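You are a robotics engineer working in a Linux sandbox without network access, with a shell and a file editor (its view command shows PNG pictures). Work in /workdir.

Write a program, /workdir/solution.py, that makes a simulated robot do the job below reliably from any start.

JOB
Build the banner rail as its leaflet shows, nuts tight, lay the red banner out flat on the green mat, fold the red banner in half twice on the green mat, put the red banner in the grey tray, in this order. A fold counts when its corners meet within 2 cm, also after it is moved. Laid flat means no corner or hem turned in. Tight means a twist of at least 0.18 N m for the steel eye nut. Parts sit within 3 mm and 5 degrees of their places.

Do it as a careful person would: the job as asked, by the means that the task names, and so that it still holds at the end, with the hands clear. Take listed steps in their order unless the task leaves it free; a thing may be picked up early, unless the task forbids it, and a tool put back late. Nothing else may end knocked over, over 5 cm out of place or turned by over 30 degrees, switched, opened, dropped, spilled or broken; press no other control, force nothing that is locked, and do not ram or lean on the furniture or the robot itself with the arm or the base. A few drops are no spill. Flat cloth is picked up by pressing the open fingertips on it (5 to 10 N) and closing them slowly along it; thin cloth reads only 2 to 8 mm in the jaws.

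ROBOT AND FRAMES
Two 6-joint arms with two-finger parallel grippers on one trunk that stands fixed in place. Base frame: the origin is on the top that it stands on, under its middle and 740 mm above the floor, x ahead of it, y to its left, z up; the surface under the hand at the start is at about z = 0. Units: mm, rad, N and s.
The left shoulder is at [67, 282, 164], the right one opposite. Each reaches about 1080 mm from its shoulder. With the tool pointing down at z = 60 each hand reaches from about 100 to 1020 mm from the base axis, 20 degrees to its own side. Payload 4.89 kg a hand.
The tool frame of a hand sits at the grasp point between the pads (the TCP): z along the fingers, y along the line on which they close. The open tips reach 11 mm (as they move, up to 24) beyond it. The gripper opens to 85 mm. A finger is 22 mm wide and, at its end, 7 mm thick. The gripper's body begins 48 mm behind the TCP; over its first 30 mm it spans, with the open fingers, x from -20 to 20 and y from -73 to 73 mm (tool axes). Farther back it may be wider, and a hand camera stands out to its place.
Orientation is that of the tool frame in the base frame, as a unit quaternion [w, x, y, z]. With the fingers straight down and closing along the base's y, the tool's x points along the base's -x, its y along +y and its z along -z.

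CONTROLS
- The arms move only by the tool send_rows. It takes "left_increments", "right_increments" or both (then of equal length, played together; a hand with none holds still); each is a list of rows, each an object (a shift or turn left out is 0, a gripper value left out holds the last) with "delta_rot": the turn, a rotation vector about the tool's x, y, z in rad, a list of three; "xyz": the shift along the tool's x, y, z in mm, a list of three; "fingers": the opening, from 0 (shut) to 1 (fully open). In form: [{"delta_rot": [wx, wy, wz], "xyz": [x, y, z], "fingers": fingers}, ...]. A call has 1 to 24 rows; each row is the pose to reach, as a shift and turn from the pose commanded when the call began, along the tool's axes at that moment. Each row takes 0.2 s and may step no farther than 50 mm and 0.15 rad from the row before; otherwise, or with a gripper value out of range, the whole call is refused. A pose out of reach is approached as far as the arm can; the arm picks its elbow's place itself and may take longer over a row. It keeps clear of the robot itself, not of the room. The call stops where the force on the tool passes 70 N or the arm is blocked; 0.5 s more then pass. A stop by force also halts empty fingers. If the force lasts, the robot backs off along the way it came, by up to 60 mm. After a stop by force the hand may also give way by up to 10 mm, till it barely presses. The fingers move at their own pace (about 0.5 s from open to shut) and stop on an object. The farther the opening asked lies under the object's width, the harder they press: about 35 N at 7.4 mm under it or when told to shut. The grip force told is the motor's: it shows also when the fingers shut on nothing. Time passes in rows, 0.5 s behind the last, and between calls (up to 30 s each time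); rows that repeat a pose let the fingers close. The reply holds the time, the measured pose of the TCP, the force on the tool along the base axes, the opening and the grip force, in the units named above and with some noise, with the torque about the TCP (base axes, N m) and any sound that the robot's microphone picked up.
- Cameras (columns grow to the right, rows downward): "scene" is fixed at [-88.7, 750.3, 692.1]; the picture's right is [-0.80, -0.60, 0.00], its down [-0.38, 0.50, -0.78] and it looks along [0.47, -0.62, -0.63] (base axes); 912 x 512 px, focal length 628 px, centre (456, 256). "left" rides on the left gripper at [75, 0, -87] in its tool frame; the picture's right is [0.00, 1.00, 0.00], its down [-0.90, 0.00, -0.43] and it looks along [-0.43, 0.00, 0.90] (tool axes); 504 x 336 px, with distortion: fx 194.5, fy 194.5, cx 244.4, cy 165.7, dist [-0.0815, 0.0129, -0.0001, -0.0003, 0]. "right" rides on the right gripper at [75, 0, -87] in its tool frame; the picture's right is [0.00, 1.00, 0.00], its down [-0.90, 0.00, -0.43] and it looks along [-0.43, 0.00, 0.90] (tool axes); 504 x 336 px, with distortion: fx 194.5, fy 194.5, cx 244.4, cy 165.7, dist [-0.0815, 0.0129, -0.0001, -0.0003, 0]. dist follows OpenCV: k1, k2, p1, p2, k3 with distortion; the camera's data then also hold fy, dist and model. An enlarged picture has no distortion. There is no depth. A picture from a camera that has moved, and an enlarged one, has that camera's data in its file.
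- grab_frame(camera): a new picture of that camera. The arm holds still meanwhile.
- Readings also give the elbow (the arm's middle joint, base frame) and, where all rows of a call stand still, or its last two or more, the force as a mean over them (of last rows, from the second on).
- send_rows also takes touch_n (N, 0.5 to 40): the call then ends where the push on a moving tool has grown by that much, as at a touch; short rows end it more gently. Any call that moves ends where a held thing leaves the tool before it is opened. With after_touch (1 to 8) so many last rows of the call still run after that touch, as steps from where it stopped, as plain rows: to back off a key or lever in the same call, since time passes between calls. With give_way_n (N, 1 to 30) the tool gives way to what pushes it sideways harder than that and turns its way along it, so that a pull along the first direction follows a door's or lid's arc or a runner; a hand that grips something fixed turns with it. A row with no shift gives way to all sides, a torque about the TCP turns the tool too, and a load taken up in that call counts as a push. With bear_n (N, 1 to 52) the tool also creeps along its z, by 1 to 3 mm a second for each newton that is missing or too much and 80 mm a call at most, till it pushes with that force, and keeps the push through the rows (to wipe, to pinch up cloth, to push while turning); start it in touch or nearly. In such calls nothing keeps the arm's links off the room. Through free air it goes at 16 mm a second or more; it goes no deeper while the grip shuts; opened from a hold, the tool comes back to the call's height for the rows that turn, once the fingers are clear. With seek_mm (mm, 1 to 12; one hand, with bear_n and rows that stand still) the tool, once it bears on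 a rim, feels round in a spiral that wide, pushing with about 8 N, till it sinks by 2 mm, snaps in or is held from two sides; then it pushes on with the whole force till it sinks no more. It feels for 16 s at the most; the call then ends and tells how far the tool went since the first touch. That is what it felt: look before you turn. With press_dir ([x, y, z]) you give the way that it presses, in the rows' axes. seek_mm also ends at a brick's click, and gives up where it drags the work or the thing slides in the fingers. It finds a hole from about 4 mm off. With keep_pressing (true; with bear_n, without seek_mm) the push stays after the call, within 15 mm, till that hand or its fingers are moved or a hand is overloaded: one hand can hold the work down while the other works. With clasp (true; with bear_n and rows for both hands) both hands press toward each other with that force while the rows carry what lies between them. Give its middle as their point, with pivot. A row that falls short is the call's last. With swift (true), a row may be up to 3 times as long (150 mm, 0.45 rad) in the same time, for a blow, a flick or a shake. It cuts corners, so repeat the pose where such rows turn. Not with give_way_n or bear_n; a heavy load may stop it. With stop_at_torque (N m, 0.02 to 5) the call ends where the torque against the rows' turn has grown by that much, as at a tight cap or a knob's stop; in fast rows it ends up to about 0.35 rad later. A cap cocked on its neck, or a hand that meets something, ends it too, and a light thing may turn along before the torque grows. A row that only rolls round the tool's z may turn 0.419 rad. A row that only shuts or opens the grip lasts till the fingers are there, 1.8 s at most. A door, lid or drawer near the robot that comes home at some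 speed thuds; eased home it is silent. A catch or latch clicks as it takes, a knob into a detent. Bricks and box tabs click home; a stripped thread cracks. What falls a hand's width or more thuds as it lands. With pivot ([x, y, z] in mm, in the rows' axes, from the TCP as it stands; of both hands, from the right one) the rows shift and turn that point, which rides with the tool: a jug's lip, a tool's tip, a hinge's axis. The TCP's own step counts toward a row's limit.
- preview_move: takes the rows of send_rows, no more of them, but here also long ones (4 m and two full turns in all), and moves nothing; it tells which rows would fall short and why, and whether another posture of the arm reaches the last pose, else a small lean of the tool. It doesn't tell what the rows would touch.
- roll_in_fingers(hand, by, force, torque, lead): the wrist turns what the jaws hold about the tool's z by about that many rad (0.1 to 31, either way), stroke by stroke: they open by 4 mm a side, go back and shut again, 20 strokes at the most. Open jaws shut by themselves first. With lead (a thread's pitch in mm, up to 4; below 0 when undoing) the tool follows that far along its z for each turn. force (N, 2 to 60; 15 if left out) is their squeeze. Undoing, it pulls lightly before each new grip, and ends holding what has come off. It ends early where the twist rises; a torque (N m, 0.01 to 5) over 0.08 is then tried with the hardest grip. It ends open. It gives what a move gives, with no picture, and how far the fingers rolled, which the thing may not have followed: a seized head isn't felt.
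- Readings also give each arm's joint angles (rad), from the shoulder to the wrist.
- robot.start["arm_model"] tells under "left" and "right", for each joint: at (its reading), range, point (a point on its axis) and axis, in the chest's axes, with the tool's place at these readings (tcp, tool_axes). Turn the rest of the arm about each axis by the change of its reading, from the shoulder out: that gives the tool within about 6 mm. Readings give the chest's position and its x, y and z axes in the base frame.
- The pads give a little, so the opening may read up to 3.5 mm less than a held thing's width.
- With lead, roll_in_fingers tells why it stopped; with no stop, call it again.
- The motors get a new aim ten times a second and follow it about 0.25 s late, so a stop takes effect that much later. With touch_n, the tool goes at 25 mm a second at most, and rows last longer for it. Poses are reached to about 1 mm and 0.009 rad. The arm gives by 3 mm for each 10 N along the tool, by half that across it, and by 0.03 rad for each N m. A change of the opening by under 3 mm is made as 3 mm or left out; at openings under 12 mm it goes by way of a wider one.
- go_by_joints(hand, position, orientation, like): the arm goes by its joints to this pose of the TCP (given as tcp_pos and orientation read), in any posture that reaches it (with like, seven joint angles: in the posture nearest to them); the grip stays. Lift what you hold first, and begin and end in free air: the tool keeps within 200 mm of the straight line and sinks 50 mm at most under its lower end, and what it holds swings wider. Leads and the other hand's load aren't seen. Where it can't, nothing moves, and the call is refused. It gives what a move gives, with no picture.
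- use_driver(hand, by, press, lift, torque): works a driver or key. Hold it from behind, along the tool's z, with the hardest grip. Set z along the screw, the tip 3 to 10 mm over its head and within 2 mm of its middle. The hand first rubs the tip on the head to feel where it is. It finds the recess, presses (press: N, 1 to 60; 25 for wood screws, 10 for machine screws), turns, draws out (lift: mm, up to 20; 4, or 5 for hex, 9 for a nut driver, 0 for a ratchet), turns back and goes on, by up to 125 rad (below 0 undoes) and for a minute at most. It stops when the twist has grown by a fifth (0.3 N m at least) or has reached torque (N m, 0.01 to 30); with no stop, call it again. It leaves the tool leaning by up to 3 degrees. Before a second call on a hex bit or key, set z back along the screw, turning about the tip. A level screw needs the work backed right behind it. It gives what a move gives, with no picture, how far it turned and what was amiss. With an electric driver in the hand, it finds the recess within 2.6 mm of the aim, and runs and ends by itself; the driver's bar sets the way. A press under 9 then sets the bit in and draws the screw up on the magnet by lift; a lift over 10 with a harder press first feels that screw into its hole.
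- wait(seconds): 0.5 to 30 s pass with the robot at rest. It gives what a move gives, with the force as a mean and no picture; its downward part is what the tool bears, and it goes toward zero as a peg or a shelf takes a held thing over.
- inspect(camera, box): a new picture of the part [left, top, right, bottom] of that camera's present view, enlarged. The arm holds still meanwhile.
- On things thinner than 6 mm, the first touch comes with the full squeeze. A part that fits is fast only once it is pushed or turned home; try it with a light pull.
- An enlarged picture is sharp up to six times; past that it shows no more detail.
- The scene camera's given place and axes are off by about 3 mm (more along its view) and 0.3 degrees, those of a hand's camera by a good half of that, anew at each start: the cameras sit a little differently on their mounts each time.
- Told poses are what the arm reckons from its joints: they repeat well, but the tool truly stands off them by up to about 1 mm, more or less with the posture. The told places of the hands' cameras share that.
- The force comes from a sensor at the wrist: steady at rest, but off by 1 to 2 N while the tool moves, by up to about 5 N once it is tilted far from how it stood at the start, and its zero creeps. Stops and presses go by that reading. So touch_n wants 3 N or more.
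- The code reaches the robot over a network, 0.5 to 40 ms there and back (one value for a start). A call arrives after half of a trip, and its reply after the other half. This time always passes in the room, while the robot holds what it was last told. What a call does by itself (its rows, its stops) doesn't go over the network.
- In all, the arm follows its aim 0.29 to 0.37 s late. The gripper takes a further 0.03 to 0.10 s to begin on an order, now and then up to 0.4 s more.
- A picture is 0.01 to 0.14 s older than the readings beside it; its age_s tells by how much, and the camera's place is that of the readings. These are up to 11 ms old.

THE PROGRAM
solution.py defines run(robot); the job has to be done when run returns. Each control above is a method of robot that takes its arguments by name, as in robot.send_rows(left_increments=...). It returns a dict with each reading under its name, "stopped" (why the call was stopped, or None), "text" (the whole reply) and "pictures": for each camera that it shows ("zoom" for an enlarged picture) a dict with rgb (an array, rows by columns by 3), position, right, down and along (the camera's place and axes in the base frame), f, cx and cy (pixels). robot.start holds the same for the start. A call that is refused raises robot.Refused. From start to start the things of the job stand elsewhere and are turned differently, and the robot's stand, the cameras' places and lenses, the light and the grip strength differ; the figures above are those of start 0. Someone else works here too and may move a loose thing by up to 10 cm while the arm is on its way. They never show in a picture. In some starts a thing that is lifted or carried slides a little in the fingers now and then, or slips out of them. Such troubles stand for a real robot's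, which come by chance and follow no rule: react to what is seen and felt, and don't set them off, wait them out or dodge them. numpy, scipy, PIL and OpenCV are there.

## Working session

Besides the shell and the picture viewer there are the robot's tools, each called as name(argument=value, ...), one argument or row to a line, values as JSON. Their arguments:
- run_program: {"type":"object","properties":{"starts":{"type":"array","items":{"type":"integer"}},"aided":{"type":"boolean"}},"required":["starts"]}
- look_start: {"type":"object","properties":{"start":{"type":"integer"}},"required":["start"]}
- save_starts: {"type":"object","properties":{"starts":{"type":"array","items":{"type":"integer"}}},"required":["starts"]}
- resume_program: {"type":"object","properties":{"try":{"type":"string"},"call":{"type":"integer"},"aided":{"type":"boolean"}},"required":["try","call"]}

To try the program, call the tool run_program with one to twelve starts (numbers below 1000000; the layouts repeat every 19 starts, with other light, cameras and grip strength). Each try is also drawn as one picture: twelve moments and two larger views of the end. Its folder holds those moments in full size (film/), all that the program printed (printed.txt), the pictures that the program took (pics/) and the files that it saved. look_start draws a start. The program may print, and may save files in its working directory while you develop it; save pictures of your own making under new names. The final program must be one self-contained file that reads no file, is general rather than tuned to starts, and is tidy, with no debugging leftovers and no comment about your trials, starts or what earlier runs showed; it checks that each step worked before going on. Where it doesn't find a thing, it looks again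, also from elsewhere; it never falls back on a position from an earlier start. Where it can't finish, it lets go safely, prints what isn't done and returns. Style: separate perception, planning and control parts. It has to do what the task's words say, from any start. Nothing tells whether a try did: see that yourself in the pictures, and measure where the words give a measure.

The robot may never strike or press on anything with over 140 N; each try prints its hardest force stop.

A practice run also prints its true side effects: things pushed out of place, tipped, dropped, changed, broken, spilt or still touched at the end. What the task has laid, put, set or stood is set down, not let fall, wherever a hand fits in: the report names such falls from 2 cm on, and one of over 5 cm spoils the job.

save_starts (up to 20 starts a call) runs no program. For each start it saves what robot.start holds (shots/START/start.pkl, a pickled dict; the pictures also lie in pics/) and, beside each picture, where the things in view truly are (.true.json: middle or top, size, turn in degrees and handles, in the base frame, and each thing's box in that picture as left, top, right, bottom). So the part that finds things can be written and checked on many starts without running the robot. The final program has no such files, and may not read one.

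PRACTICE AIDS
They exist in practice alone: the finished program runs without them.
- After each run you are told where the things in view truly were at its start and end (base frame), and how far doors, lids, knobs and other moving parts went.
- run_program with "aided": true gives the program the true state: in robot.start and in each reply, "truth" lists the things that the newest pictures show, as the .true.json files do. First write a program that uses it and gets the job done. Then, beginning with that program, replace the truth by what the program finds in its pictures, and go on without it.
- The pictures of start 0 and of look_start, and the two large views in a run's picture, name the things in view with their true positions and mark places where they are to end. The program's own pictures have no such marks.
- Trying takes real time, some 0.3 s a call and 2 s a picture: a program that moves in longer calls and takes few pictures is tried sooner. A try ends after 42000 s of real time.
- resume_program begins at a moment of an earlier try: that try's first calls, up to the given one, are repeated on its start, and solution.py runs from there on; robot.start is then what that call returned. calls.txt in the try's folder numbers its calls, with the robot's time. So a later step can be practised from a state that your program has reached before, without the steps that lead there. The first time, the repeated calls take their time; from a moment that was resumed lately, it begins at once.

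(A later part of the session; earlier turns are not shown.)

```bash
cd /workdir && ls && wc -l src/*.py && cat dev/build.sh && cat dev/hooks.py && cat dev/f1.py
```

```text
__pycache__
dev
pics
runs
shots
solution.py
src
src_v2
start0
view
   121 src/10_geometry.py
   232 src/20_vision.py
    98 src/22_shapes.py
   141 src/24_find.py
   220 src/30_banner.py
   119 src/40_grasps.py
   220 src/45_pinches.py
   135 src/50_arms.py
   101 src/52_eyes.py
   420 src/60_rail.py
   497 src/70_cloth.py
    32 src/80_run.py
  2336 total
#!/bin/sh
cd /workdir; extra=""; for n in "$@"; do extra="$extra dev/$n.py"; done
cat src/*.py dev/hooks.py $extra > solution.py && python -c "import ast;ast.parse(open('solution.py').read())"

import pickle, time, sys, traceback
T0 = time.time(); PICN = [0]; TRUTH = {}
def log(*a):
    with open('log.txt', 'a') as f: print(*a, file=f)
def _who(skip=()):
    f = sys._getframe(2); names = []
    while f and len(names) < 2:
        n = f.f_code.co_name
        if n not in ('call', 'roll', 'play', 'follow', 'move', 'shift', 'travel', 'enlarge', 'spot', 'area', 'whole', 'reach', '<lambda>', '<listcomp>', '<genexpr>', '<dictcomp>', '_call', '_w') : names.append(n)
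        f = f.f_back
    return '<'.join(names)
def f1(v): return '(' + ','.join('%.1f' % x for x in v) + ')'
LIMIT = [520]
_call0 = Arms.call; CALLN = [0]
def _call(self, control, **k):
    CALLN[0] += 1
    if self.state['time_s'] > LIMIT[0]: raise SystemError('dev time limit')
    try: r = _call0(self, control, **k)
    except Exception as e:
        log(CALLN[0], 'REFUSED', _who(), control, str(e)[:200]); raise
    tr = r.get('truth') or []
    tr = tr['things'] if isinstance(tr, dict) else tr
    TRUTH['now'] = tr
    if control in ('grab_frame', 'inspect'):
        pic = dict(r['pictures']['zoom' if control == 'inspect' else k['camera']]); PICN[0] += 1
        pic['png'] = cv2.imencode('.png', np.asarray(pic.pop('rgb')))[1]
        name = '%03d_%s' % (PICN[0], _who().split('<')[0])
        pickle.dump({'pic': pic, 'truth': tr, 'hand': k['camera'], 'mount': TRUTH.get('mount', {}).get(k['camera']), 'state': {a: b for a, b in self.state.items() if a not in ('pictures', 'truth', 'text', 'arm_model')}}, open(name + '.pkl', 'wb'))
        log(CALLN[0], '  pic', name)
    elif control == 'preview_move':
        if not r['text'].startswith('every'): log(CALLN[0], '  no', _who(), r['text'][:110].replace('\n', ' '))
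    else:
        hs = [h for h in HANDS if h + '_increments' in k or k.get('hand') == h] or HANDS
        opt = ' '.join('%s=%.2g' % (a, b) for a, b in k.items() if isinstance(b, (int, float)) and a != 'swift')
        for key in r:
            if 'sound' in key and r[key]: log('   SOUND', r[key])
        s = (r['stopped'] or ''); s = s.split('): ')[-1][:45] if s else ''
        log(CALLN[0], r['time_s'], _who(), opt, *['%s%s F%s T%.2f j%.2f w%.1f' % (h[0], f1(r[h + '_tcp_pos']), f1(r.get(h + '_mean force', r[h + '_ft_force'])), r[h + '_ft_torque'][2], r[h + '_joint angles'][-1], r[h + '_width']) for h in hs], ('STOP ' + s) if s else '')
    return r
Arms.call = _call
_eyes0 = Eyes.__init__
def _eyes(self, arms):
    _eyes0(self, arms); TRUTH['mount'] = self.mount
Eyes.__init__ = _eyes
def show(x):
    if isinstance(x, Sighting): return '[%s %s %.0f s%.2f]' % (x.kind, f1(x.xy), math.degrees(x.angle), x.score)
    if isinstance(x, Box): return '[box %s %.1f %s]' % (f1(x.xy), math.degrees(x.angle), f1(x.size))
    if isinstance(x, Grasp): return '[grasp %s %s o%.0f yaw%.2f lean%.2f>%.2f]' % (x.part.kind, x.hand, x.hold.offset, x.yaw, x.lean, x.towards)
    if isinstance(x, np.ndarray): return f1(x.ravel()[:12])
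    if isinstance(x, (list, tuple)): return '(' + ' '.join(show(y) for y in x) + ')'
    if isinstance(x, float): return '%.2f' % x
    return str(x)[:150]
def trace(owner, *names):
    for name in names:
        def make(fn, name):
            def _w(*a, **k):
                r = fn(*a, **k); log('   =', name, show(r)); return r
            return _w
        if owner is None: globals()[name] = make(globals()[name], name)
        else: setattr(owner, name, make(getattr(owner, name), name))
def truths(*keys):
    log('   truth', *['%s%s/%s/%s' % (t['name'].split()[-1], f1(t.get('centre', t.get('top'))), t.get('yaw'), t.get('tilt')) for t in TRUTH.get('now', []) if any(k in t['name'] for k in keys)])
def guarded(go):
    def run(robot):
        try: go(robot)
        except Exception: log(traceback.format_exc())
        log('real', time.time() - T0)
    return run

def print(*a, file=None):
    if file is None: log('   PRINT', *a)
    else: file.write(' '.join(map(str, a)) + '\n')
def banner():
    for t in TRUTH.get('now', []):
        if t['name']=='red banner': return t
def corners(): return np.array(banner()['own_corners'],float)
def logc(tag):
    t=banner()
    if t: log('   C',tag,*[f1(c).replace('.0','') for c in t['own_corners']],'open',t['lies_open'],'top',t['top_z'])
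def after(owner,name,fn):
    f0=getattr(owner,name)
    def _w(*a,**k):
        r=f0(*a,**k); fn(a,r); return r
    setattr(owner,name,_w)
def before(owner,name,fn):
    f0=getattr(owner,name)
    def _w(*a,**k):
        fn(a); return f0(*a,**k)
    setattr(owner,name,_w)
def showp(p): return '[%s %s in%.0f yaw%.2f]'%(p.hand[0],f1(p.spot),math.degrees(heading(p.inward)),p.yaw)
after(Fingers,'survey',lambda a,r:(logc('survey'),log('   = STEP survey area %.2f'%(r.area/BANNER_SIZE.prod()))))
after(Sheet,'__init__',lambda a,r:log('   = sheet sides',f1(a[0].sides),'gaps',f1(a[0].gaps),'dents',f1(a[0].dents)))
before(Fingers,'pinch',lambda a:log('   = pinch',*map(showp,a[1])))
after(Fingers,'pinch',lambda a,r:logc('pinched %s'%r))
before(Fingers,'unpinch',lambda a:logc('laid'))
after(Spreader,'tauten',lambda a,r:(logc('taut %.0f'%r),a[0].arms.call('grab_frame',camera='scene')))
after(Spreader,'take_first_corner',lambda a,r:log('   = COR%.1f'%r[2]))
after(Spreader,'take_opposite_corner',lambda a,r:log('   = OPP' if r else '   = NOOPP'))
after(Spreader,'take_next_corner',lambda a,r:log('   = NXT%.0f'%math.degrees(a[1].slant) if r else '   = NONXT'))
after(Spreader,'by_hem',lambda a,r:r and log('   = HEM%+d'%a[0].held_side))
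after(Spreader,'look_from_left',lambda a,r:(logc('look'),r and log('   = tips',*['%s k%.1f d%.0f'%(f1(t.xy),cornerness(t),norm(at_height(t.xy,4)-a[0].fingers.tips('right'))) for t in r.tips()])))
def to_tray(arms,eyes,scene,fingers,sheet,variant):
    arms.travel({'right':(vec(400,-520,330),tool(0))},200); eyes.area('right',vec(400,-540),vec(200,200))
    t=[t for t in TRUTH['now'] if 'tray' in t['name']][0]; log('   tray',t)
    tray=Box(t.get('centre',t.get('top'))[:2],math.radians(t['yaw']+90),(314,214))
    fl,nl,nr,fr=sheet.corners
    edge=(fl+fr)/2; inw=unit(nl+nr-fl-fr); way=-tray.basis[1]; end=tray.xy+way*62
    p=pinch_at('right',edge+inw*18,inw,scene,56,1.0)
    if not fingers.pinch([p],sheet.cloth,14): log('   = MISS'); return
    ch=wrap(heading(-way)-heading(inw)); here=fingers.tips('right')[:2]
    A=lambda xy,z,k=1:{'right':aloft('right',at_height(xy,z),p.yaw+ch*k)}
    if variant==0:
        land=end-way*150
        fingers.carry([A(here+inw*30,80,0),A(here+inw*60,175,0)],step=30); logc('hang'); arms.call('grab_frame',camera='scene')
        fingers.carry([A(land,175)],step=35); logc('over')
        fingers.carry([A(land+way*a,h) for a,h in descent(112,150)]+[A(end,16)],step=25)
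    else:
        rim=tray.xy-way*107
        fingers.carry([A(here+vec(10,-40),40,0.3),A(here+vec(10,-120),45,0.7),A(rim-way*60,62),A(rim+way*10,70)],step=30); logc('rim'); arms.call('grab_frame',camera='scene')
        fingers.carry([A(rim+way*80,55),A(end+way*10,22),A(end+way*10,16)],step=25)
    p.inward=-way; logc('down')
    fingers.unpinch([p]); logc('intray')
    arms.travel({'right':aloft('right',at_height(tray.xy,280),0)},200); eyes.area('right',tray.xy,vec(170,170)); logc('END')
def go(robot):
    arms=Arms(robot); eyes=Eyes(arms); scene=Scene(); bench=Bench(arms,eyes,scene)
    variant=int(abs(robot.start['right_tcp_pos'][0])*10)%2; log('variant',variant)
    for shift in (0,):
        arms.travel({'left':(vec(400,400,330),tool(0)),'right':OVERVIEW},330)
    view=eyes.whole('right'); scene.mat=mat=find_mat([view]); scene.leaflet=arms.leaflet=find_leaflet(view,mat)
    scene.rail=Box(on_mat(mat,0,335),0,RAIL_SIZE)
    fingers=Fingers(arms,eyes,scene); folder=Folder(arms,eyes,scene,fingers)
    sheet=Spreader(arms,eyes,scene,fingers).spread(); log('   = FLAT')
    folder.first_fold(sheet); sheet=Sheet(fingers.survey(),mat); log('   = FOLD1')
    folder.second_fold(sheet); sheet=Sheet(fingers.survey(),mat); log('   = FOLD2')
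    to_tray(arms,eyes,scene,fingers,sheet,variant); log('DONE')
LIMIT[0]=230
run=guarded(go)
```

```bash
cd /workdir && cat src/70_cloth.py
```

```text
# ======================================================================================
# Control: handling cloth
# ======================================================================================

SURVEY_HALF = vec(200, 340)
LOOKOUTS = ((400, -480), (250, -100), (480, 100))


class Fingers:
    """Looks at the banner, pinches it up, carries it, lets it go and slides it."""

    def __init__(self, arms, eyes, scene):
        self.arms, self.eyes, self.scene = arms, eyes, scene

    def standby(self, hand):
        return at_height(on_mat(self.scene.mat, 30, SIDE[hand] * 440), 280), tool(ahead_of(self.scene.mat))

    def look_over(self, xy, height=370.0):
        """Takes the right hand high above a place, and the left one out of its way."""
        arms, mat = self.arms, self.scene.mat
        away = xy - ARM_BASE["right"]
        xy = ARM_BASE["right"] + unit(away) * np.clip(norm(away), 290, 750)
        if arms.position("left")[1] < xy[1] + 120 or norm(arms.position("left") - arms.position("right")) < 300:
            aside = aloft("right", at_height(on_mat(mat, -60, -190), 230), ahead_of(mat))
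            arms.travel({"left": self.standby("left"), "right": aside}, 140, opening=44)
        arms.travel({"left": self.standby("left"), "right": (at_height(xy, height), tool(ahead_of(mat)))}, 140, opening=44)

    def survey(self):
        """The banner as the right hand sees it from above."""
        mat = self.scene.mat
        self.look_over(on_mat(mat, -20, 0))
        cloth = find_cloth(self.eyes.area("right", mat.xy, SURVEY_HALF), mat, mat.xy, SURVEY_HALF)
        if cloth and not cloth.cut_off:
            return cloth
        for lookout in (None,) + LOOKOUTS:
            if lookout:
                self.look_over(vec(*lookout))
            cloth = find_cloth(self.eyes.whole("right"), mat, mat.xy, vec(400, 700), 2.5)
            if cloth:
                self.look_over(vec(cloth.centre[0] + 30, min(cloth.centre[1], mat.xy[1] + 120)))
                return find_cloth(self.eyes.area("right", cloth.centre, 290), mat, cloth.centre, 290) or cloth
        raise Failed("the banner is not to be seen")

    def tips(self, hand):
        position, axes = self.arms.aim[hand]
        return position + TIP_REACH * axes[:, 2]

    def holds(self, hand):
        return self.arms.width(hand) > 0.4

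    def carry(self, stages, **options):
        """Follows stages with cloth in the hands that they name."""
        self.arms.follow(stages, **options)
        for hand in HANDS:
            goals = [stage[hand][0] for stage in stages if hand in stage]
            if goals and not self.holds(hand):
                raise Mishap(f"the banner slipped out of the {hand} hand")
            if goals:
                self.arms.expect_at(hand, goals[-1], 15.0)

    def rise(self, hands, height, step=30):
        self.arms.follow([{hand: (self.arms.position(hand) + height * UP,) for hand in hands}], step=step)

    def come_down(self, touches, cloth, thickness):
        """Brings the open fingertips just above the cloth, once it is seen to lie where it lay."""
        over, low = {}, {}
        for touch in touches:
            axes = touch.axes
            contact = at_height(touch.spot, MAT_TOP) - finger_reach(touch.opening) * axes[:, 2]
            back = (thickness + 11 * abs(axes[2, 0])) / -axes[2, 2]
            over[touch.hand], low[touch.hand] = (contact - 80 * axes[:, 2], axes), (contact - back * axes[:, 2],)
        idle = other(touches[0].hand)
        if idle not in over and self.arms.width(idle) > 20:
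            over[idle] = self.standby(idle)
        self.arms.travel(over, 130, opening=touches[0].opening)
        if cloth:
            self.expect_unmoved(touches[-1], cloth, 1.5 * thickness)
        self.arms.follow([low], step=30)

    def expect_unmoved(self, touch, cloth, slack):
        """Compares what a hand sees round its spot with the cloth as it was seen before."""
        near = find_cloth(self.eyes.area(touch.hand, touch.spot, 100), self.scene.mat, touch.spot, 100, 2.0)
        if near:
            depths = cloth.depth(near.plan.xy[near.plan.seen])
            if np.mean(np.where(near.mask[near.plan.seen], depths < -slack, depths > slack)) < 0.06:
                return
        raise Mishap("the banner is no longer where it was seen")

    def press(self, strokes, force, gap):
        """Presses on the cloth, gap below the fingertips, and runs {hand: [(level shift, opening)]} on it."""
        tracks = {}
        for hand, stroke in strokes.items():
            position, axes = self.arms.aim[hand]
            tracks[hand] = [(position, axes, None)] * (3 + math.ceil(gap / 3)) + [
                (position + at_height(shift, 0), axes, opening) for shift, opening in stroke]
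        self.arms.play(tracks, bear_n=force)

    def pinch(self, pinches, cloth, thickness, least=0.4):
        """Pinches the cloth up a little; puts it back and says so if a hand has nothing, or the last too little."""
        self.come_down(pinches, cloth, thickness)
        count, strokes = max(3, round(pinches[0].opening / 15)), {}
        for pinch in pinches:
            shares = [0] * (pinch.lead > 0) + [k / count for k in range(1, count + 1)] + [1]
            strokes[pinch.hand] = [(pinch.inward * (pinch.lead + share * pinch.drift * pinch.opening / 2),
                                    pinch.opening * (1 - share)) for share in shares]
        self.press(strokes, 7.0, thickness)
        self.rise(strokes, 25, 13)
        caught = all(map(self.holds, strokes)) and self.arms.width(pinches[-1].hand) > least
        if not caught:
            self.rise(strokes, -20, 20)
            self.unpinch(pinches)
        return caught

    def unpinch(self, pinches, extra=0.0):
        """Sets the fingertips down and spreads the ridge between them, the outer one going further by extra."""
        self.press({pinch.hand: [(-pinch.inward * share * (pinch.drift * pinch.opening / 2 + extra), pinch.opening * share)
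                                 for share in (1 / 3, 2 / 3, 1, 1)] for pinch in pinches}, 5.0, 6.0)
        self.rise([pinch.hand for pinch in pinches], 60)

    def draw_off(self, stage):
        """Eases the jaws and takes them off the cloth by way of a stage, which lays the held ridge down."""
        self.arms.follow([{hand: (None, None, 18) for hand in stage}, stage,
                          {hand: (position + 50 * UP,) for hand, (position, _) in stage.items()}], step=25)

    def slide(self, slides, cloth=None):
        """Presses on the banner and moves it over the mat."""
        self.come_down(slides, cloth, 6.0)
        count = int(np.clip(math.ceil(max(norm(slide.shift) for slide in slides) / 12), 2, 18))
        self.press({slide.hand: [(slide.shift * k / count, None) for k in range(1, count + 1)] for slide in slides}, 8.0, 6.0)
        self.rise([slide.hand for slide in slides], 40)

    def recover(self):
        """After a mishap: lays what is still held on the mat, and draws the hands up and out."""
        arms, mat = self.arms, self.scene.mat
        holding = [hand for hand in HANDS if 0.4 < arms.width(hand) < 16]
        if holding:
            spread = 130 if len(holding) > 1 else 190
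            yaws = {hand: split_yaw(arms.aim[hand][1])[0] for hand in holding}
            lift = {hand: aloft(hand, at_height(self.tips(hand), max(self.tips(hand)[2], 110)), yaws[hand]) for hand in holding}
            over, down = ({hand: aloft(hand, at_height(on_mat(mat, 30, SIDE[hand] * spread), height), yaws[hand])
                           for hand in holding} for height in (110, 22))
            arms.follow([lift, over, down], step=40)
        arms.follow([{hand: (None, None, 44) for hand in HANDS}])
        clear = {}
        for hand in HANDS:
            position = arms.position(hand)
            away = position[:2] - ARM_BASE[hand]
            clear[hand] = (at_height(ARM_BASE[hand] + unit(away) * max(norm(away), 270), max(position[2], 130)),)
        arms.follow([clear])


class Spreader:
    """Opens the banner.

    Hung from one corner it trails the opposite one. Laid by these two it shows a third, which has a
    long hem in common with the first; laid by that hem it opens. What is left is slid out.
    """

    def __init__(self, arms, eyes, scene, fingers):
        self.arms, self.eyes, self.scene, self.fingers = arms, eyes, scene, fingers
        self.misses, self.hem_lays, self.held_side, self.slides, self.pulled_side = 0, 0, 0.0, 0, None

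    def improve(self, sheet):
        """Takes one step toward a flat banner."""
        if not (self.smooth(sheet) or self.by_hem(sheet.cloth)):
            self.by_corners(sheet.cloth)

    def smooth(self, sheet):
        """Opens a corner that is turned under, or pulls out slack; tells whether the banner was fit for it."""
        if self.slides >= 6 or not sheet.is_open():
            return False
        self.slides += 1
        if max(sheet.gaps) >= EAR_GAP and self.slides % 3:
            slides = scrape_slides(sheet, int(np.argmax(sheet.gaps)), self.scene)
            if slides:
                self.fingers.slide(slides[:1], sheet.cloth)
                self.fingers.slide(slides[1:])
                return True
        self.pulled_side, slides = stretch_slides(sheet, self.scene, self.pulled_side)
        if slides:
            self.fingers.slide(slides, sheet.cloth)
        return bool(slides)

    def pinch(self, pinches, cloth, thickness):
        caught = self.fingers.pinch(pinches, cloth, thickness)
        self.misses = 0 if caught else self.misses + 1
        if not caught:
            raise Mishap("the fingers did not get the banner")

    def by_hem(self, cloth):
        """Lays the banner by the ends of a long hem; tells whether it had one worth taking."""
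        if self.misses > 1 or self.hem_lays >= (3 if cloth.area > 0.85 * BANNER_SIZE.prod() else 1):
            return False
        for a, b, side in sorted(long_hems(cloth, self.scene.mat), key=lambda hem: (2 * self.held_side + 1) * hem[2]):
            pinches = [leg_pinch(hand, cloth, tip, [leg_toward(tip, partner.xy, 0.9)], self.scene, 6 * self.misses)
                       for hand, tip, partner in (("left", a, b), ("right", b, a))]
            if all(pinches) and (side != self.held_side or cloth.area > 0.9 * BANNER_SIZE.prod()):
                self.pinch(pinches, cloth, 7)
                self.hem_lays += 1
                self.lay_by_hem(pinches, side)
                return True
        return False

    def by_corners(self, cloth):
        """Hangs the banner from its likeliest corner, lays it by a diagonal and, if it can, goes on to a hem."""
        first, front = self.take_first_corner(cloth)
        self.hem_lays, self.held_side = 0, 0.0
        self.draw_out(first, cloth.centre)
        second = self.take_opposite_corner()
        if second is None:
            return self.let_go_of(first)
        self.lay([second, first], 1, 215, (-150, 120), 440, 0)
        self.fingers.unpinch([second], 20)
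        third = self.take_next_corner(first, front)
        if third is None:
            return self.fingers.unpinch([first], 20)
        self.lay_by_hem([third, first], -1)

    def take_first_corner(self, cloth):
        """Returns the right hand's pinch and the face that it holds."""
        options = corner_pinches(cloth, self.scene)[:2]
        if self.misses >= len(options):
            options += filter(lambda option: option[0], [(heap_pinch("right", cloth, self.scene), None)])
        if not options:
            return self.fetch_back(cloth)
        pinch, front = options[self.misses % len(options)]
        self.pinch([pinch], cloth, 14)
        return pinch, front

    def fetch_back(self, cloth):
        """Has the left hand take a banner that lies beyond the right one's reach; it is then laid on the mat."""
        pinch = heap_pinch("left", cloth, self.scene)
        if pinch is None:
            raise Failed("the banner lies out of reach")
        self.pinch([pinch], cloth, 14)
        raise Mishap("the banner lay beyond the right hand's reach")

    def draw_out(self, pinch, middle):
        """Lifts the banner until it hangs free, and draws it along the mat as it comes down."""
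        mat = self.scene.mat
        change, top = pinch.turn_to_partner(mat), on_mat(mat, 0, 220)
        stages = [{"right": aloft("right", at_height(xy, height), pinch.yaw - change * share)}
                  for xy, height, share in ((middle, 200, 2 / 3), ((middle + top) / 2, 400, 1 / 3), (top, 490, 0))]
        self.fingers.carry(stages[:2] + [{**stages[2], "rows": 5}, {"rows": 3}], step=60, swing=0.3)
        self.fingers.carry([{"right": aloft("right", at_height(on_mat(mat, 0, left), height), pinch.yaw)}
                            for left, height in ((195, 470), (-30, 270), (-240, 75))], step=45)

    def let_go_of(self, pinch):
        self.arms.follow([{"right": aloft("right", at_height(self.fingers.tips("right"), 18), pinch.yaw)},
                          {"right": (None, None, 44), "rows": 2}], step=30)

    def look_from_left(self, middle, half):
        mat = self.scene.mat
        self.arms.travel({"left": (at_height(on_mat(mat, -25, 120), 310), tool(ahead_of(mat)))}, 200, opening=44)
        if not self.fingers.holds("right"):
            raise Mishap("the banner slipped out of the right hand")
        return find_cloth(self.eyes.area("left", middle, half), mat, middle, half)

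    def take_opposite_corner(self):
        """Pinches the trailing end with the left hand."""
        held = self.fingers.tips("right")
        for attempt in range(3):
            cloth = self.look_from_left(on_mat(self.scene.mat, 0, 110), vec(170, 230))
            tips = [tip for tip in (cloth.tips() if cloth else []) if norm(tip.xy - held[:2]) > 270]
            if not tips:
                return None
            tip = max(tips, key=lambda tip: norm(tip.xy - held[:2]) + 12 * cornerness(tip))
            toward = unit(held[:2] - tip.xy)
            legs = sorted(tip.legs, key=lambda leg: -min(leg.length, 80) - 20 * leg.along @ toward)
            pinch = leg_pinch("left", cloth, tip, legs, self.scene, 6 * attempt)
            if pinch and self.fingers.pinch([pinch], cloth, 9):
                pinch.pull_along(toward)
                return pinch
        return None

    def take_next_corner(self, first, front):
        """Pinches, with the left hand, a corner on top that has a long hem in common with the right hand's."""
        mat, held = self.scene.mat, self.fingers.tips("right")[:2]
        for attempt in range(2):
            cloth = self.look_from_left(on_mat(mat, -10, 40), vec(190, 260))
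            tips = [tip for tip in (cloth.tips() if cloth else []) if 330 < norm(tip.xy - held) < 445
                    and (held - tip.xy) @ direction(ahead_of(mat)) > 100 and leg_toward(tip, held, 0.85)]
            tip = max(tips, key=cornerness, default=None)
            if tip is None or cornerness(tip) < 0 or tip.front != front:
                return None
            pinch = leg_pinch("left", cloth, tip, [leg_toward(tip, held, 0.85)], self.scene, 6 * attempt)
            if pinch and self.fingers.pinch([pinch], cloth, 7):
                first.slant = math.pi / 2 * round(first.slant / (math.pi / 2) + 0.5)
                return pinch
        return None

    def lay_by_hem(self, pinches, side):
        self.held_side, self.slides = side, 0
        self.lay(pinches, side, 250, (-165, 140) if side > 0 else (185, -108), 375, 45)
        self.fingers.unpinch(pinches, 20)

    def abreast(self, pinches, ahead, left, gap, height):
        """A stage with both hands side by side over the mat."""
        spots = {hand: on_mat(self.scene.mat, ahead, left + SIDE[hand] * gap / 2) for hand in HANDS}
        return {pinch.hand: aloft(pinch.hand, at_height(spots[pinch.hand], height), pinch.yaw) for pinch in pinches}

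    def tauten(self, stage_for, gap, longest):
        """Widens the gap between the hands until the cloth pulls; returns the gap."""
        arms, way = self.arms, at_height(self.scene.mat.basis[0], 0)
        slack = arms.force("right") - arms.force("left")
        while gap < longest:
            pull = (arms.force("right") - arms.force("left") - slack) @ way / 2
            if pull > 0.9:
                return gap - min(10.0, 2 * pull)
            gap = min(longest, gap + (20 if pull < 0.4 else 10))
            self.fingers.carry([stage_for(gap), {}, {}])
        return gap

    def lay(self, pinches, way, depth, course, longest, left):
        """Lifts the banner by two pinches until it hangs by depth, and draws it over the mat as it comes down."""
        mat, (start, end) = self.scene.mat, course
        tips = {hand: self.fingers.tips(hand) for hand in HANDS}
        gap = min(longest, norm(tips["left"] - tips["right"]))
        changes = {pinch.hand: pinch.turn_to_partner(mat) for pinch in pinches}
        stages = []
        for share, height in ((0.3, 0.5 * depth), (0.65, 0.9 * depth), (1.0, depth + 45)):
            stages.append({})
            for pinch in pinches:
                goal = on_mat(mat, start, left + SIDE[pinch.hand] * gap / 2)
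                xy = goal + (1 - share) * (tips[pinch.hand][:2] - goal)
                yaw = pinch.yaw - (1 - share) * changes[pinch.hand]
                stages[-1][pinch.hand] = aloft(pinch.hand, at_height(xy, height), yaw)
        self.fingers.carry(stages + [{"rows": 3}], step=45)
        gap = self.tauten(lambda gap: self.abreast(pinches, start, left, gap, depth + 45), gap, longest)
        stages = [self.abreast(pinches, start + way * ahead, left, gap - 8 * (height < 50), height)
                  for ahead, height in descent(depth, abs(end - start))]
        last = {"rows": 2}
        for pinch in pinches:
            spot = on_mat(mat, end, left + SIDE[pinch.hand] * (gap / 2 - 20))
            axes = stance(pinch.hand, [spot, spot - pinch.inward * 42], pinch.yaw, pinch.opening, self.scene)
            axes = aloft(pinch.hand, at_height(spot, 0), pinch.yaw)[1] if axes is None else axes
            last[pinch.hand] = by_tips(at_height(spot, MAT_TOP + 7 + 11 * abs(axes[2, 0])), axes)
        self.fingers.carry(stages + [last], step=42)


class Folder:
    """Folds the banner by lifting it at the line of the fold and drawing it down over the mat."""

    FOLD_OPENING = 56

    def __init__(self, arms, scene, fingers):
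        self.arms, self.scene, self.fingers = arms, scene, fingers
        self.misses = 0

    def held_at(self, pinches, middle, height, way, tilt):
        """A stage with the held line square to the way, and the hands leaning that way by tilt."""
        line = pinches[0].spot - pinches[1].spot
        turned, stage = wrap(heading(across(way)) - heading(line), math.pi), {}
        for pinch in pinches:
            spot = middle + direction(heading(line) + turned) * SIDE[pinch.hand] * norm(line) / 2
            axes = leaned(turn(UP * turned) @ pinch.axes, heading(way), tilt)
            stage[pinch.hand] = in_reach(pinch.hand, at_height(spot, height), axes)
        return stage

    def take(self, pinches, cloth, thickness, least):
        caught = self.fingers.pinch(pinches, cloth, thickness, least if self.misses < 2 else 0.4)
        self.misses = 0 if caught else self.misses + 1
        if not caught:
            raise Mishap("the fingers did not get all layers of the banner")

    def drape(self, pinches, way, depth, start, end):
        """Lets the banner hang from the held line, and draws it along from start to end as it comes down."""
        stages = [{pinch.hand: (self.arms.aim[pinch.hand][0] + UP * 0.5 * depth,) for pinch in pinches},
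                  self.held_at(pinches, start, depth + 24, way, 0.3)]
        stages += [self.held_at(pinches, start + unit(end - start) * ahead, height, way, tilt)
                   for (ahead, height), tilt in zip(descent(depth, norm(end - start)), (0.35, 0.35, 0.35, 0.6))]
        self.fingers.carry(stages + [self.held_at(pinches, end, 12, way, 0.6)], step=30)
        self.fingers.draw_off(self.held_at(pinches, end + 35 * way, 28, way, 0.6))

    def first_fold(self, sheet):
        """Halves the long sides; tells whether the line of the fold was in reach."""
        mat, (far_left, near_left, near_right, far_right) = self.scene.mat, sheet.corners
        ends = [(far_left + far_right) / 2, (near_left + near_right) / 2]
        pinches = fold_pinches(ends, (14, 14), (0.1, -0.1), 50, self.scene)
        if pinches:
            self.take(pinches, sheet.cloth, 6, 0.4)
            self.drape(pinches, mat.basis[0], 200, on_mat(mat, 5, -115), on_mat(mat, 5, 160))
        return bool(pinches)

    def second_fold(self, sheet):
        """Halves it the other way; the hems land beyond the mat, whose edge opens any that turn under."""
        mat, (far_left, near_left, near_right, far_right) = self.scene.mat, sheet.corners
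        ends = [(far_left + near_left) / 2, (far_right + near_right) / 2]
        pinches = fold_pinches(ends, (20, 22 + 5 * self.misses), (-0.2, -0.2), self.FOLD_OPENING, self.scene)
        if pinches:
            self.take(pinches, sheet.cloth, 10, 3.1)
            self.drape(pinches, -direction(ahead_of(mat)), 120, on_mat(mat, 225, -60), on_mat(mat, 5, -10))
        return bool(pinches)


class Stower:
    """Draws the folded banner by its last fold over the tray's rim and lays it down inside."""

    GRIP = (56, 10)

    def __init__(self, arms, eyes, scene, fingers):
        self.arms, self.eyes, self.scene, self.fingers = arms, eyes, scene, fingers

    def find_tray(self):
        scene = self.scene
        for guess in [scene.tray or beside(scene.mat)] + [Box(xy, ahead_of(scene.mat), TRAY_SIZE) for xy in LOOKOUTS]:
            self.fingers.look_over(guess.xy + (40, 0), 340)
            scene.tray = find_tray(self.eyes.whole("right"), guess, vec(240, 200))
            if scene.tray:
                return
        raise Failed("the grey tray was not found")

    def stow(self, sheet):
        """Tells whether the folded banner was in reach."""
        fingers, scene = self.fingers, self.scene
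        self.find_tray()
        pinch = spine_pinch(sheet, scene, *self.GRIP)
        if pinch is None:
            return False
        if not fingers.pinch([pinch], sheet.cloth, 14):
            raise Mishap("the fingers did not get the folded banner")

        def held_at(xy, height, share=1.0):
            yaw = pinch.yaw + share * wrap(heading(scene.tray.basis[1]) - heading(pinch.inward))
            return {"right": aloft("right", at_height(xy, height), yaw)}

        here, before = fingers.tips("right")[:2], scene.tray.point(0, TRAY_SIZE[1] / 2 + 55)
        if scene.tray.outside(here) > 110:
            aside = here + across(-pinch.inward) * 70 * (pinch.inward @ scene.tray.basis[1] < 0.7) - pinch.inward * 15
            fingers.carry([held_at(aside, 40, 0.35), held_at((aside + before) / 2, 48, 0.8), held_at(before, 62)], step=30)
        else:
            fingers.carry([held_at(here, 62)], step=30)
        scene.tray = find_tray(self.eyes.whole("right"), scene.tray, 120) or scene.tray
        course = [(side, height) for side, height in ((166, 62), (100, 70), (30, 55), (-45, 22), (-45, 16))
                  if side <= scene.tray.local(fingers.tips("right"))[1] + 20 or side < 0]
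        fingers.carry([held_at(scene.tray.point(0, side), height) for side, height in course], step=25)
        fingers.draw_off(held_at(scene.tray.point(0, -65), 34))
        return True

    def survey(self):
        """The banner in the tray, or None if it is not seen there."""
        tray = self.scene.tray
        self.fingers.look_over(tray.xy + (50, 0), 300)
        view = self.eyes.area("right", tray.xy, 200)
        tray = self.scene.tray = find_tray(view, tray, 60) or tray
        cloth = find_cloth(view, self.scene.mat, tray.xy, 200, z=TRAY_FLOOR + 5)
        return cloth if cloth and not cloth.cut_off else None


class BannerJob:
    """Looks at the banner again and again, and does what its state calls for."""

    LEFT_TO_DO = ("laying the banner flat", "folding it", "folding it", "putting it in the tray")

    def __init__(self, arms, eyes, scene):
        self.scene, self.fingers = scene, Fingers(arms, eyes, scene)
        self.spreader = Spreader(arms, eyes, scene, self.fingers)
        self.folder = Folder(arms, scene, self.fingers)
        self.stower = Stower(arms, eyes, scene, self.fingers)
        self.stage = 0  # seen so far, in this order: 1 flat, 2 halved, 3 quartered

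    def do(self):
        for _ in range(45):
            try:
                if self.step():
                    return
            except Mishap as mishap:
                print("trying again:", mishap)
                self.fingers.recover()
        raise Failed(self.LEFT_TO_DO[self.stage] + " did not succeed")

    def step(self):
        """Tells whether the banner lies folded in the tray afterwards."""
        mat = self.scene.mat
        sheet = Sheet(self.fingers.survey(), mat)
        on_the_mat = sheet.lies_on(mat, 8)
        if sheet.is_quartered() and (self.stage == 3 or self.stage == 2 and on_the_mat):
            self.stage = 3
            if self.stower.stow(sheet):
                return self.is_stowed()
        elif sheet.is_halved() and (self.stage == 2 or self.stage == 1 and on_the_mat):
            self.stage = 2
            if self.folder.second_fold(sheet):
                return False
        elif sheet.is_flat() and on_the_mat:
            self.stage = 1
            if self.folder.first_fold(sheet):
                return False
        self.stage = 0
        self.spreader.improve(sheet)
        return False

    def is_stowed(self):
        cloth = self.stower.survey()
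        sheet = cloth and Sheet(cloth, self.scene.tray)
        return bool(sheet) and sheet.is_quartered() and sheet.lies_on(self.scene.tray, 0)
```

```bash
cd /workdir && cat src/10_geometry.py src/45_pinches.py
```

```text
import math
from collections import namedtuple

import cv2
import numpy as np
from scipy import ndimage, optimize
from scipy.spatial.transform import Rotation

# ======================================================================================
# Geometry
# ======================================================================================

UP = np.array([0.0, 0.0, 1.0])
TOOL_DOWN = np.diag([-1.0, 1.0, -1.0])
HANDS = ("left", "right")


class Failed(Exception):
    """A step of the job cannot be completed."""


class Mishap(Exception):
    """An attempt went wrong; another one may succeed."""


def vec(*values):
    return np.array(values, float)


def unit(v):
    v = np.asarray(v, float)
    return v / max(np.linalg.norm(v), 1e-9)


def norm(v):
    return float(np.linalg.norm(v))


def at_height(p, z):
    return vec(p[0], p[1], z)


def heading(v):
    return math.atan2(v[1], v[0])


def direction(angle):
    return vec(math.cos(angle), math.sin(angle))


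def across(v):
    return vec(-v[1], v[0])


def wrap(angle, period=2 * math.pi):
    return (angle + period / 2) % period - period / 2


def turn(rotvec):
    return Rotation.from_rotvec(rotvec).as_matrix()


def rotvec_of(matrix):
    return Rotation.from_matrix(matrix).as_rotvec()


def tool(yaw=0.0, pitch=0.0):
    """Tool axes, fingers down. The camera faces along yaw; pitch > 0 leans the hand that way."""
    return turn([0, 0, yaw]) @ turn([0, pitch, 0]) @ TOOL_DOWN


def other(hand):
    return "right" if hand == "left" else "left"


# The arms: base axes, the side on which the wrist is set off, and link lengths.
ARM_BASE = {"left": vec(60, 420), "right": vec(60, -420)}
WRIST_SIDE = {"left": -1.0, "right": 1.0}
WRIST_OFFSET, WRIST_TO_TCP = 133.0, 242.0


def finger_reach(opening):
    """How far the fingertips stand beyond the TCP."""
    return 24.0 - 13.0 * (opening / 85.0) ** 2.5


def arm_heading(hand, position, axes=TOOL_DOWN):
    """The direction in which the arm's plane points when its hand has this pose."""
    wrist = (position - WRIST_TO_TCP * axes[:, 2])[:2] - ARM_BASE[hand]
    return heading(wrist) - WRIST_SIDE[hand] * math.asin(min(1.0, WRIST_OFFSET / norm(wrist)))


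def split_yaw(axes):
    """Returns yaw and lean (a rotation vector) with axes = Rz(yaw) turn(lean) TOOL_DOWN."""
    _, _, z, w = Rotation.from_matrix(axes @ TOOL_DOWN).as_quat()
    yaw = wrap(2 * math.atan2(z, w))
    return yaw, rotvec_of(turn([0, 0, -yaw]) @ axes @ TOOL_DOWN)


def wrist_roll(hand, position, axes):
    return wrap(split_yaw(axes)[0] - arm_heading(hand, position, axes))


def swing_path(hand, start, end, count=12):
    """Poses between two poses that circle the arm's base and keep the wrist within its range."""
    ends = []
    for p, r in (start, end):
        offset = p[:2] - ARM_BASE[hand]
        bearing = wrap(heading(offset) + WRIST_SIDE[hand] * 0.6) - WRIST_SIDE[hand] * 0.6
        facing = bearing + wrap(arm_heading(hand, p, r) - bearing)
        ends.append(np.r_[bearing, norm(offset), p[2], facing + wrist_roll(hand, p, r), split_yaw(r)[1]])
    poses = []
    for k in range(1, count + 1):
        v = ends[0] + (ends[1] - ends[0]) * k / count
        poses.append((at_height(ARM_BASE[hand] + v[1] * direction(v[0]), v[2]),
                      turn([0, 0, v[3]]) @ turn(v[4:]) @ TOOL_DOWN))
    return poses


def leveled(axes):
    return tool(split_yaw(axes)[0])

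# ======================================================================================
# Planning: where to pinch the banner and how to bring it down
# ======================================================================================

TIP_REACH = finger_reach(0)
NEAREST_REACH = 195.0
SIDE = {"left": 1.0, "right": -1.0}


class Pinch:
    """Where open jaws are set on the cloth; inward runs from the outer finger to the inner one.

    The hand first moves inward by lead, and as the jaws close by drift times half the opening: with 1 the
    inner finger stays put. The cloth that is to be pulled taut leaves the jaws at the angle slant from inward.
    """

    def __init__(self, hand, spot, inward, yaw, axes, opening, drift):
        self.hand, self.spot, self.inward, self.yaw, self.axes = hand, np.asarray(spot, float), inward, yaw, axes
        self.opening, self.drift, self.lead, self.slant = opening, drift, 0.0, 0.0

    def pull_along(self, way):
        self.slant = wrap(heading(way) - heading(self.inward))

    def turn_to_partner(self, mat):
        """Turns so that the pull runs along the mat toward the other hand; returns the angle turned by."""
        change = wrap(ahead_of(mat) - self.slant) - self.yaw
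        self.yaw, self.inward = self.yaw + change, direction(heading(self.inward) + change)
        return change


def on_mat(mat, ahead, left):
    return mat.point(left, -ahead)


def ahead_of(mat):
    return mat.angle - math.pi / 2


def by_tips(tips, axes):
    """The pose at which the shut fingertips are at this point."""
    return tips - TIP_REACH * axes[:, 2], axes


def in_reach(hand, tips, axes):
    """A pose in the air; near its own base the hand has to lean away from it."""
    away = heading(tips[:2] - ARM_BASE[hand])
    for lean in np.arange(0, 0.9, 0.02):
        pose = by_tips(tips, leaned(axes, away, lean))
        if norm((pose[0] - WRIST_TO_TCP * pose[1][:, 2])[:2] - ARM_BASE[hand]) > 278:
            break
    return pose


def aloft(hand, tips, yaw):
    return in_reach(hand, tips, tool(yaw))


def stance(hand, spots, yaw, opening, scene, lean=0.0):
    """Axes with which both fingertips can stand on each spot, leaning as little off lean as can be; or None."""
    for change in (0, 0.12, -0.12, 0.24, -0.24, 0.36, -0.36, 0.48, -0.48, 0.6, -0.6):
        poses = [by_tips(at_height(spot, MAT_TOP), tool(yaw, lean + change)) for spot in spots]
        if all(reach_margin(hand, *pose) > 4 and norm(pose[0][:2] - ARM_BASE[hand]) > NEAREST_REACH
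               and scene.hand_room(*pose, opening) > 8 and abs(wrist_roll(hand, *pose)) < 2.9 for pose in poses):
            return poses[0][1]
    return None


def pinch_at(hand, spot, inward, scene, opening=44.0, drift=1.0):
    """A pinch whose inner finger is the one that normally faces the other hand, or None if out of reach."""
    for way in heading(inward) + vec(0, 0.13, -0.13, 0.26, -0.26):
        yaw = way + SIDE[hand] * math.pi / 2
        axes = stance(hand, [spot, spot + direction(way) * drift * opening / 2], yaw, opening, scene)
        if axes is not None:
            facing = arm_heading(hand, at_height(spot, 0), axes)
            return Pinch(hand, spot, direction(way), facing + wrap(yaw - facing), axes, opening, drift)
    return None


def leg_pinch(hand, cloth, tip, legs, scene, further=0.0):
    """A pinch that closes along a hem beside a tip, on the first of these legs that is in reach."""
    for leg in legs:
        spot = tip.xy + leg.along * (40 + further + np.clip(1.4 * tip.gap - 20, 0, 25)) + leg.normal * 10
        depth = np.mean(cloth.depth([spot + leg.along * step for step in (-10, 0, 26)]))
        pinch = pinch_at(hand, spot + leg.normal * np.clip(10 - depth, -6, 8), leg.along, scene)
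        if pinch:
            return pinch
    return None


def corner_pinches(cloth, scene):
    """Pinches for the right hand, each with the face that it holds; the likeliest right-handed corner first."""
    options = []
    for tip in cloth.tips():
        pinch = leg_pinch("right", cloth, tip, [leg for leg in tip.legs[::-1] if leg.length > 0], scene)
        if pinch:
            pinch.pull_along(tip.inward)
            jut = min(norm(tip.xy - cloth.centre), 170)
            options.append((cornerness(tip) + jut / 25 + 2 * cloth.handedness(tip), pinch, tip.front))
    return [option[1:] for option in sorted(options, key=lambda option: -option[0])]


def heap_pinch(hand, cloth, scene):
    """A wide pinch as near to the middle of the cloth as is in reach, or None."""
    depths = np.where(cloth.mask, cloth.depths, 0)
    while depths.max() > 8:
        spot = cloth.plan.xy[np.unravel_index(depths.argmax(), depths.shape)]
        for angle in (1.6, 0.8, 2.4, 0.0, 3.1):
            pinch = pinch_at(hand, spot, direction(angle), scene, 70.0, 0.0)
            if pinch:
                return pinch
        depths[np.linalg.norm(cloth.plan.xy - spot, axis=-1) < 35] = 0
    return None


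def leg_toward(tip, point, agreement):
    """The straight edge of a tip that runs toward a point, or None."""
    leg = max(tip.legs, key=lambda leg: leg.along @ (point - tip.xy))
    return leg if leg.length >= 54 and leg.along @ unit(point - tip.xy) > agreement else None


def long_hems(cloth, mat):
    """Pairs of corners, left and right, with a long hem between them, each with the side it lies on (1: far)."""
    corners, hems = [tip for tip in cloth.tips() if cornerness(tip) > 0.8], []
    for a in corners:
        for b in corners:
            span = b.xy - a.xy
            if -span @ mat.basis[0] > 0.6 * norm(span) and -40 < norm(span) - BANNER_SIZE[0] < 25:
                legs = leg_toward(a, b.xy, 0.93), leg_toward(b, a.xy, 0.93)
                if all(legs) and legs[0].normal @ legs[1].normal > 0:
                    hems.append((a, b, -np.sign(legs[0].normal @ across(span))))
    return hems


def descent(depth, run):
    """How far on and how high the fingertips go to draw out cloth that hangs by depth, its hem trailing at once."""
    return [(0.0, depth + 14), (18.0, depth - 4), (50.0, depth - 24), (run - 22, 28.0)]


def fold_pinches(ends, insets, leans, opening, scene):
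    """Pinches at both ends of a line, closing across it; all but the opening are given for left and right."""
    pinches = []
    for hand, end, opposite, inset, lean in zip(HANDS, ends, ends[::-1], insets, leans):
        inward = unit(opposite - end)
        yaw = heading(inward if lean < 0 else -inward)
        axes = stance(hand, [end + inward * inset], yaw, opening, scene, lean)
        if axes is None:
            return None
        pinches.append(Pinch(hand, end + inward * inset, across(inward), yaw, axes, opening, 0.0))
    return pinches


def spine_pinch(sheet, scene, opening=56.0, lead=10.0):
    """A pinch over the middle of the last fold, which faces the robot or the right; None if out of reach."""
    ends = max(((sheet.corners[k - 1], sheet.corners[k]) for k in range(4) if sheet.sides[k] > sheet.sides.mean()),
               key=lambda ends: across(ends[1] - ends[0]).sum())
    inward = across(unit(ends[1] - ends[0]))
    pinch = pinch_at("right", np.mean(ends, 0) + inward * (opening / 2 - lead - 3), inward, scene, opening)
    if pinch:
        pinch.lead = lead
    return pinch


# ======================================================================================
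# Planning: sliding the open banner over the mat
# ======================================================================================

# Fingertips that press on the cloth at spot and move by shift.
Slide = namedtuple("Slide", "hand spot shift axes opening")


def slide_between(hands, start, end, scene, opening=30.0):
    """A slide for the first of these hands that reaches both places, or None."""
    for hand in hands:
        for yaw in ahead_of(scene.mat) - SIDE[hand] * vec(0, 1.57, 0.8, -0.8, -1.57):
            axes = stance(hand, [start, end], yaw, opening, scene)
            if axes is not None:
                return Slide(hand, start, end - start, axes, opening)
    return None


def scrape_slides(sheet, index, scene):
    """Two slides that take a corner which is turned under out past the mat's edge and back, so that it catches there."""
    corner, ear = sheet.corners[index], 1.41 * sheet.gaps[index]
    hands = HANDS if index < 2 else HANDS[::-1]
    for behind, beside in ((index ^ 1, 3 - index), (3 - index, index ^ 1)):
        out, inward = unit(corner - sheet.corners[behind]), unit(sheet.corners[beside] - corner)
        steps = np.arange(0, 200, 2.0)
        track = corner + steps[:, None] * out
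        past, free = scene.mat.outside(track), np.logical_and.accumulate(scene.ground_room(track) > -4)
        usable = free & (past > ear + 8) & (past < ear + 22)
        if usable.any():
            shift = out * steps[usable].max()
            near, far = corner - out * (ear + 30) + inward * 40, sheet.corners[behind] + shift + out * 45 + inward * 35
            slides = [slide_between(hands, near, near + shift, scene), slide_between(hands, far, far - shift - 5 * out, scene)]
            if all(slides):
                return slides
    return None


def stretch_slides(sheet, scene, avoid):
    """The side to pull, and slides for both hands that draw it out from the opposite one and keep all on the mat."""
    options = []
    for side in range(4):
        a, b, c, d = np.roll(sheet.corners, 1 - side, 0)
        along, (length, depth) = unit(c - d), np.roll(BANNER_SIZE, side)
        out = -across(along)
        for pull in range(6, 140, 12):
            ends = [(c + d) / 2 + out * (pull + depth) + along * way * length / 2 for way in (-1, 1)]
            overhang = scene.mat.outside(ends + [c + out * pull, d + out * pull]).max()
            cost = (abs(norm(c - d) - length) + sheet.dents[side - 2] + 3 * max(0.0, overhang + 6) + 0.1 * pull
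                    + 10 * (side % 2) + 15 * (side == avoid))
            insets = [26 * (along - out), -26 * (along + out)]
            moves = [(corner + inset, end + inset) for corner, end, inset in zip((a, b), ends, insets)]
            options.append((cost, side, sorted(moves, key=lambda move: -move[0] @ (0.5, 1))))
    for _, side, moves in sorted(options, key=lambda option: option[0])[:20]:
        slides = [slide_between([hand], *move, scene) for hand, move in zip(HANDS, moves)]
        if all(slides):
            return side, slides
    return None, None
```

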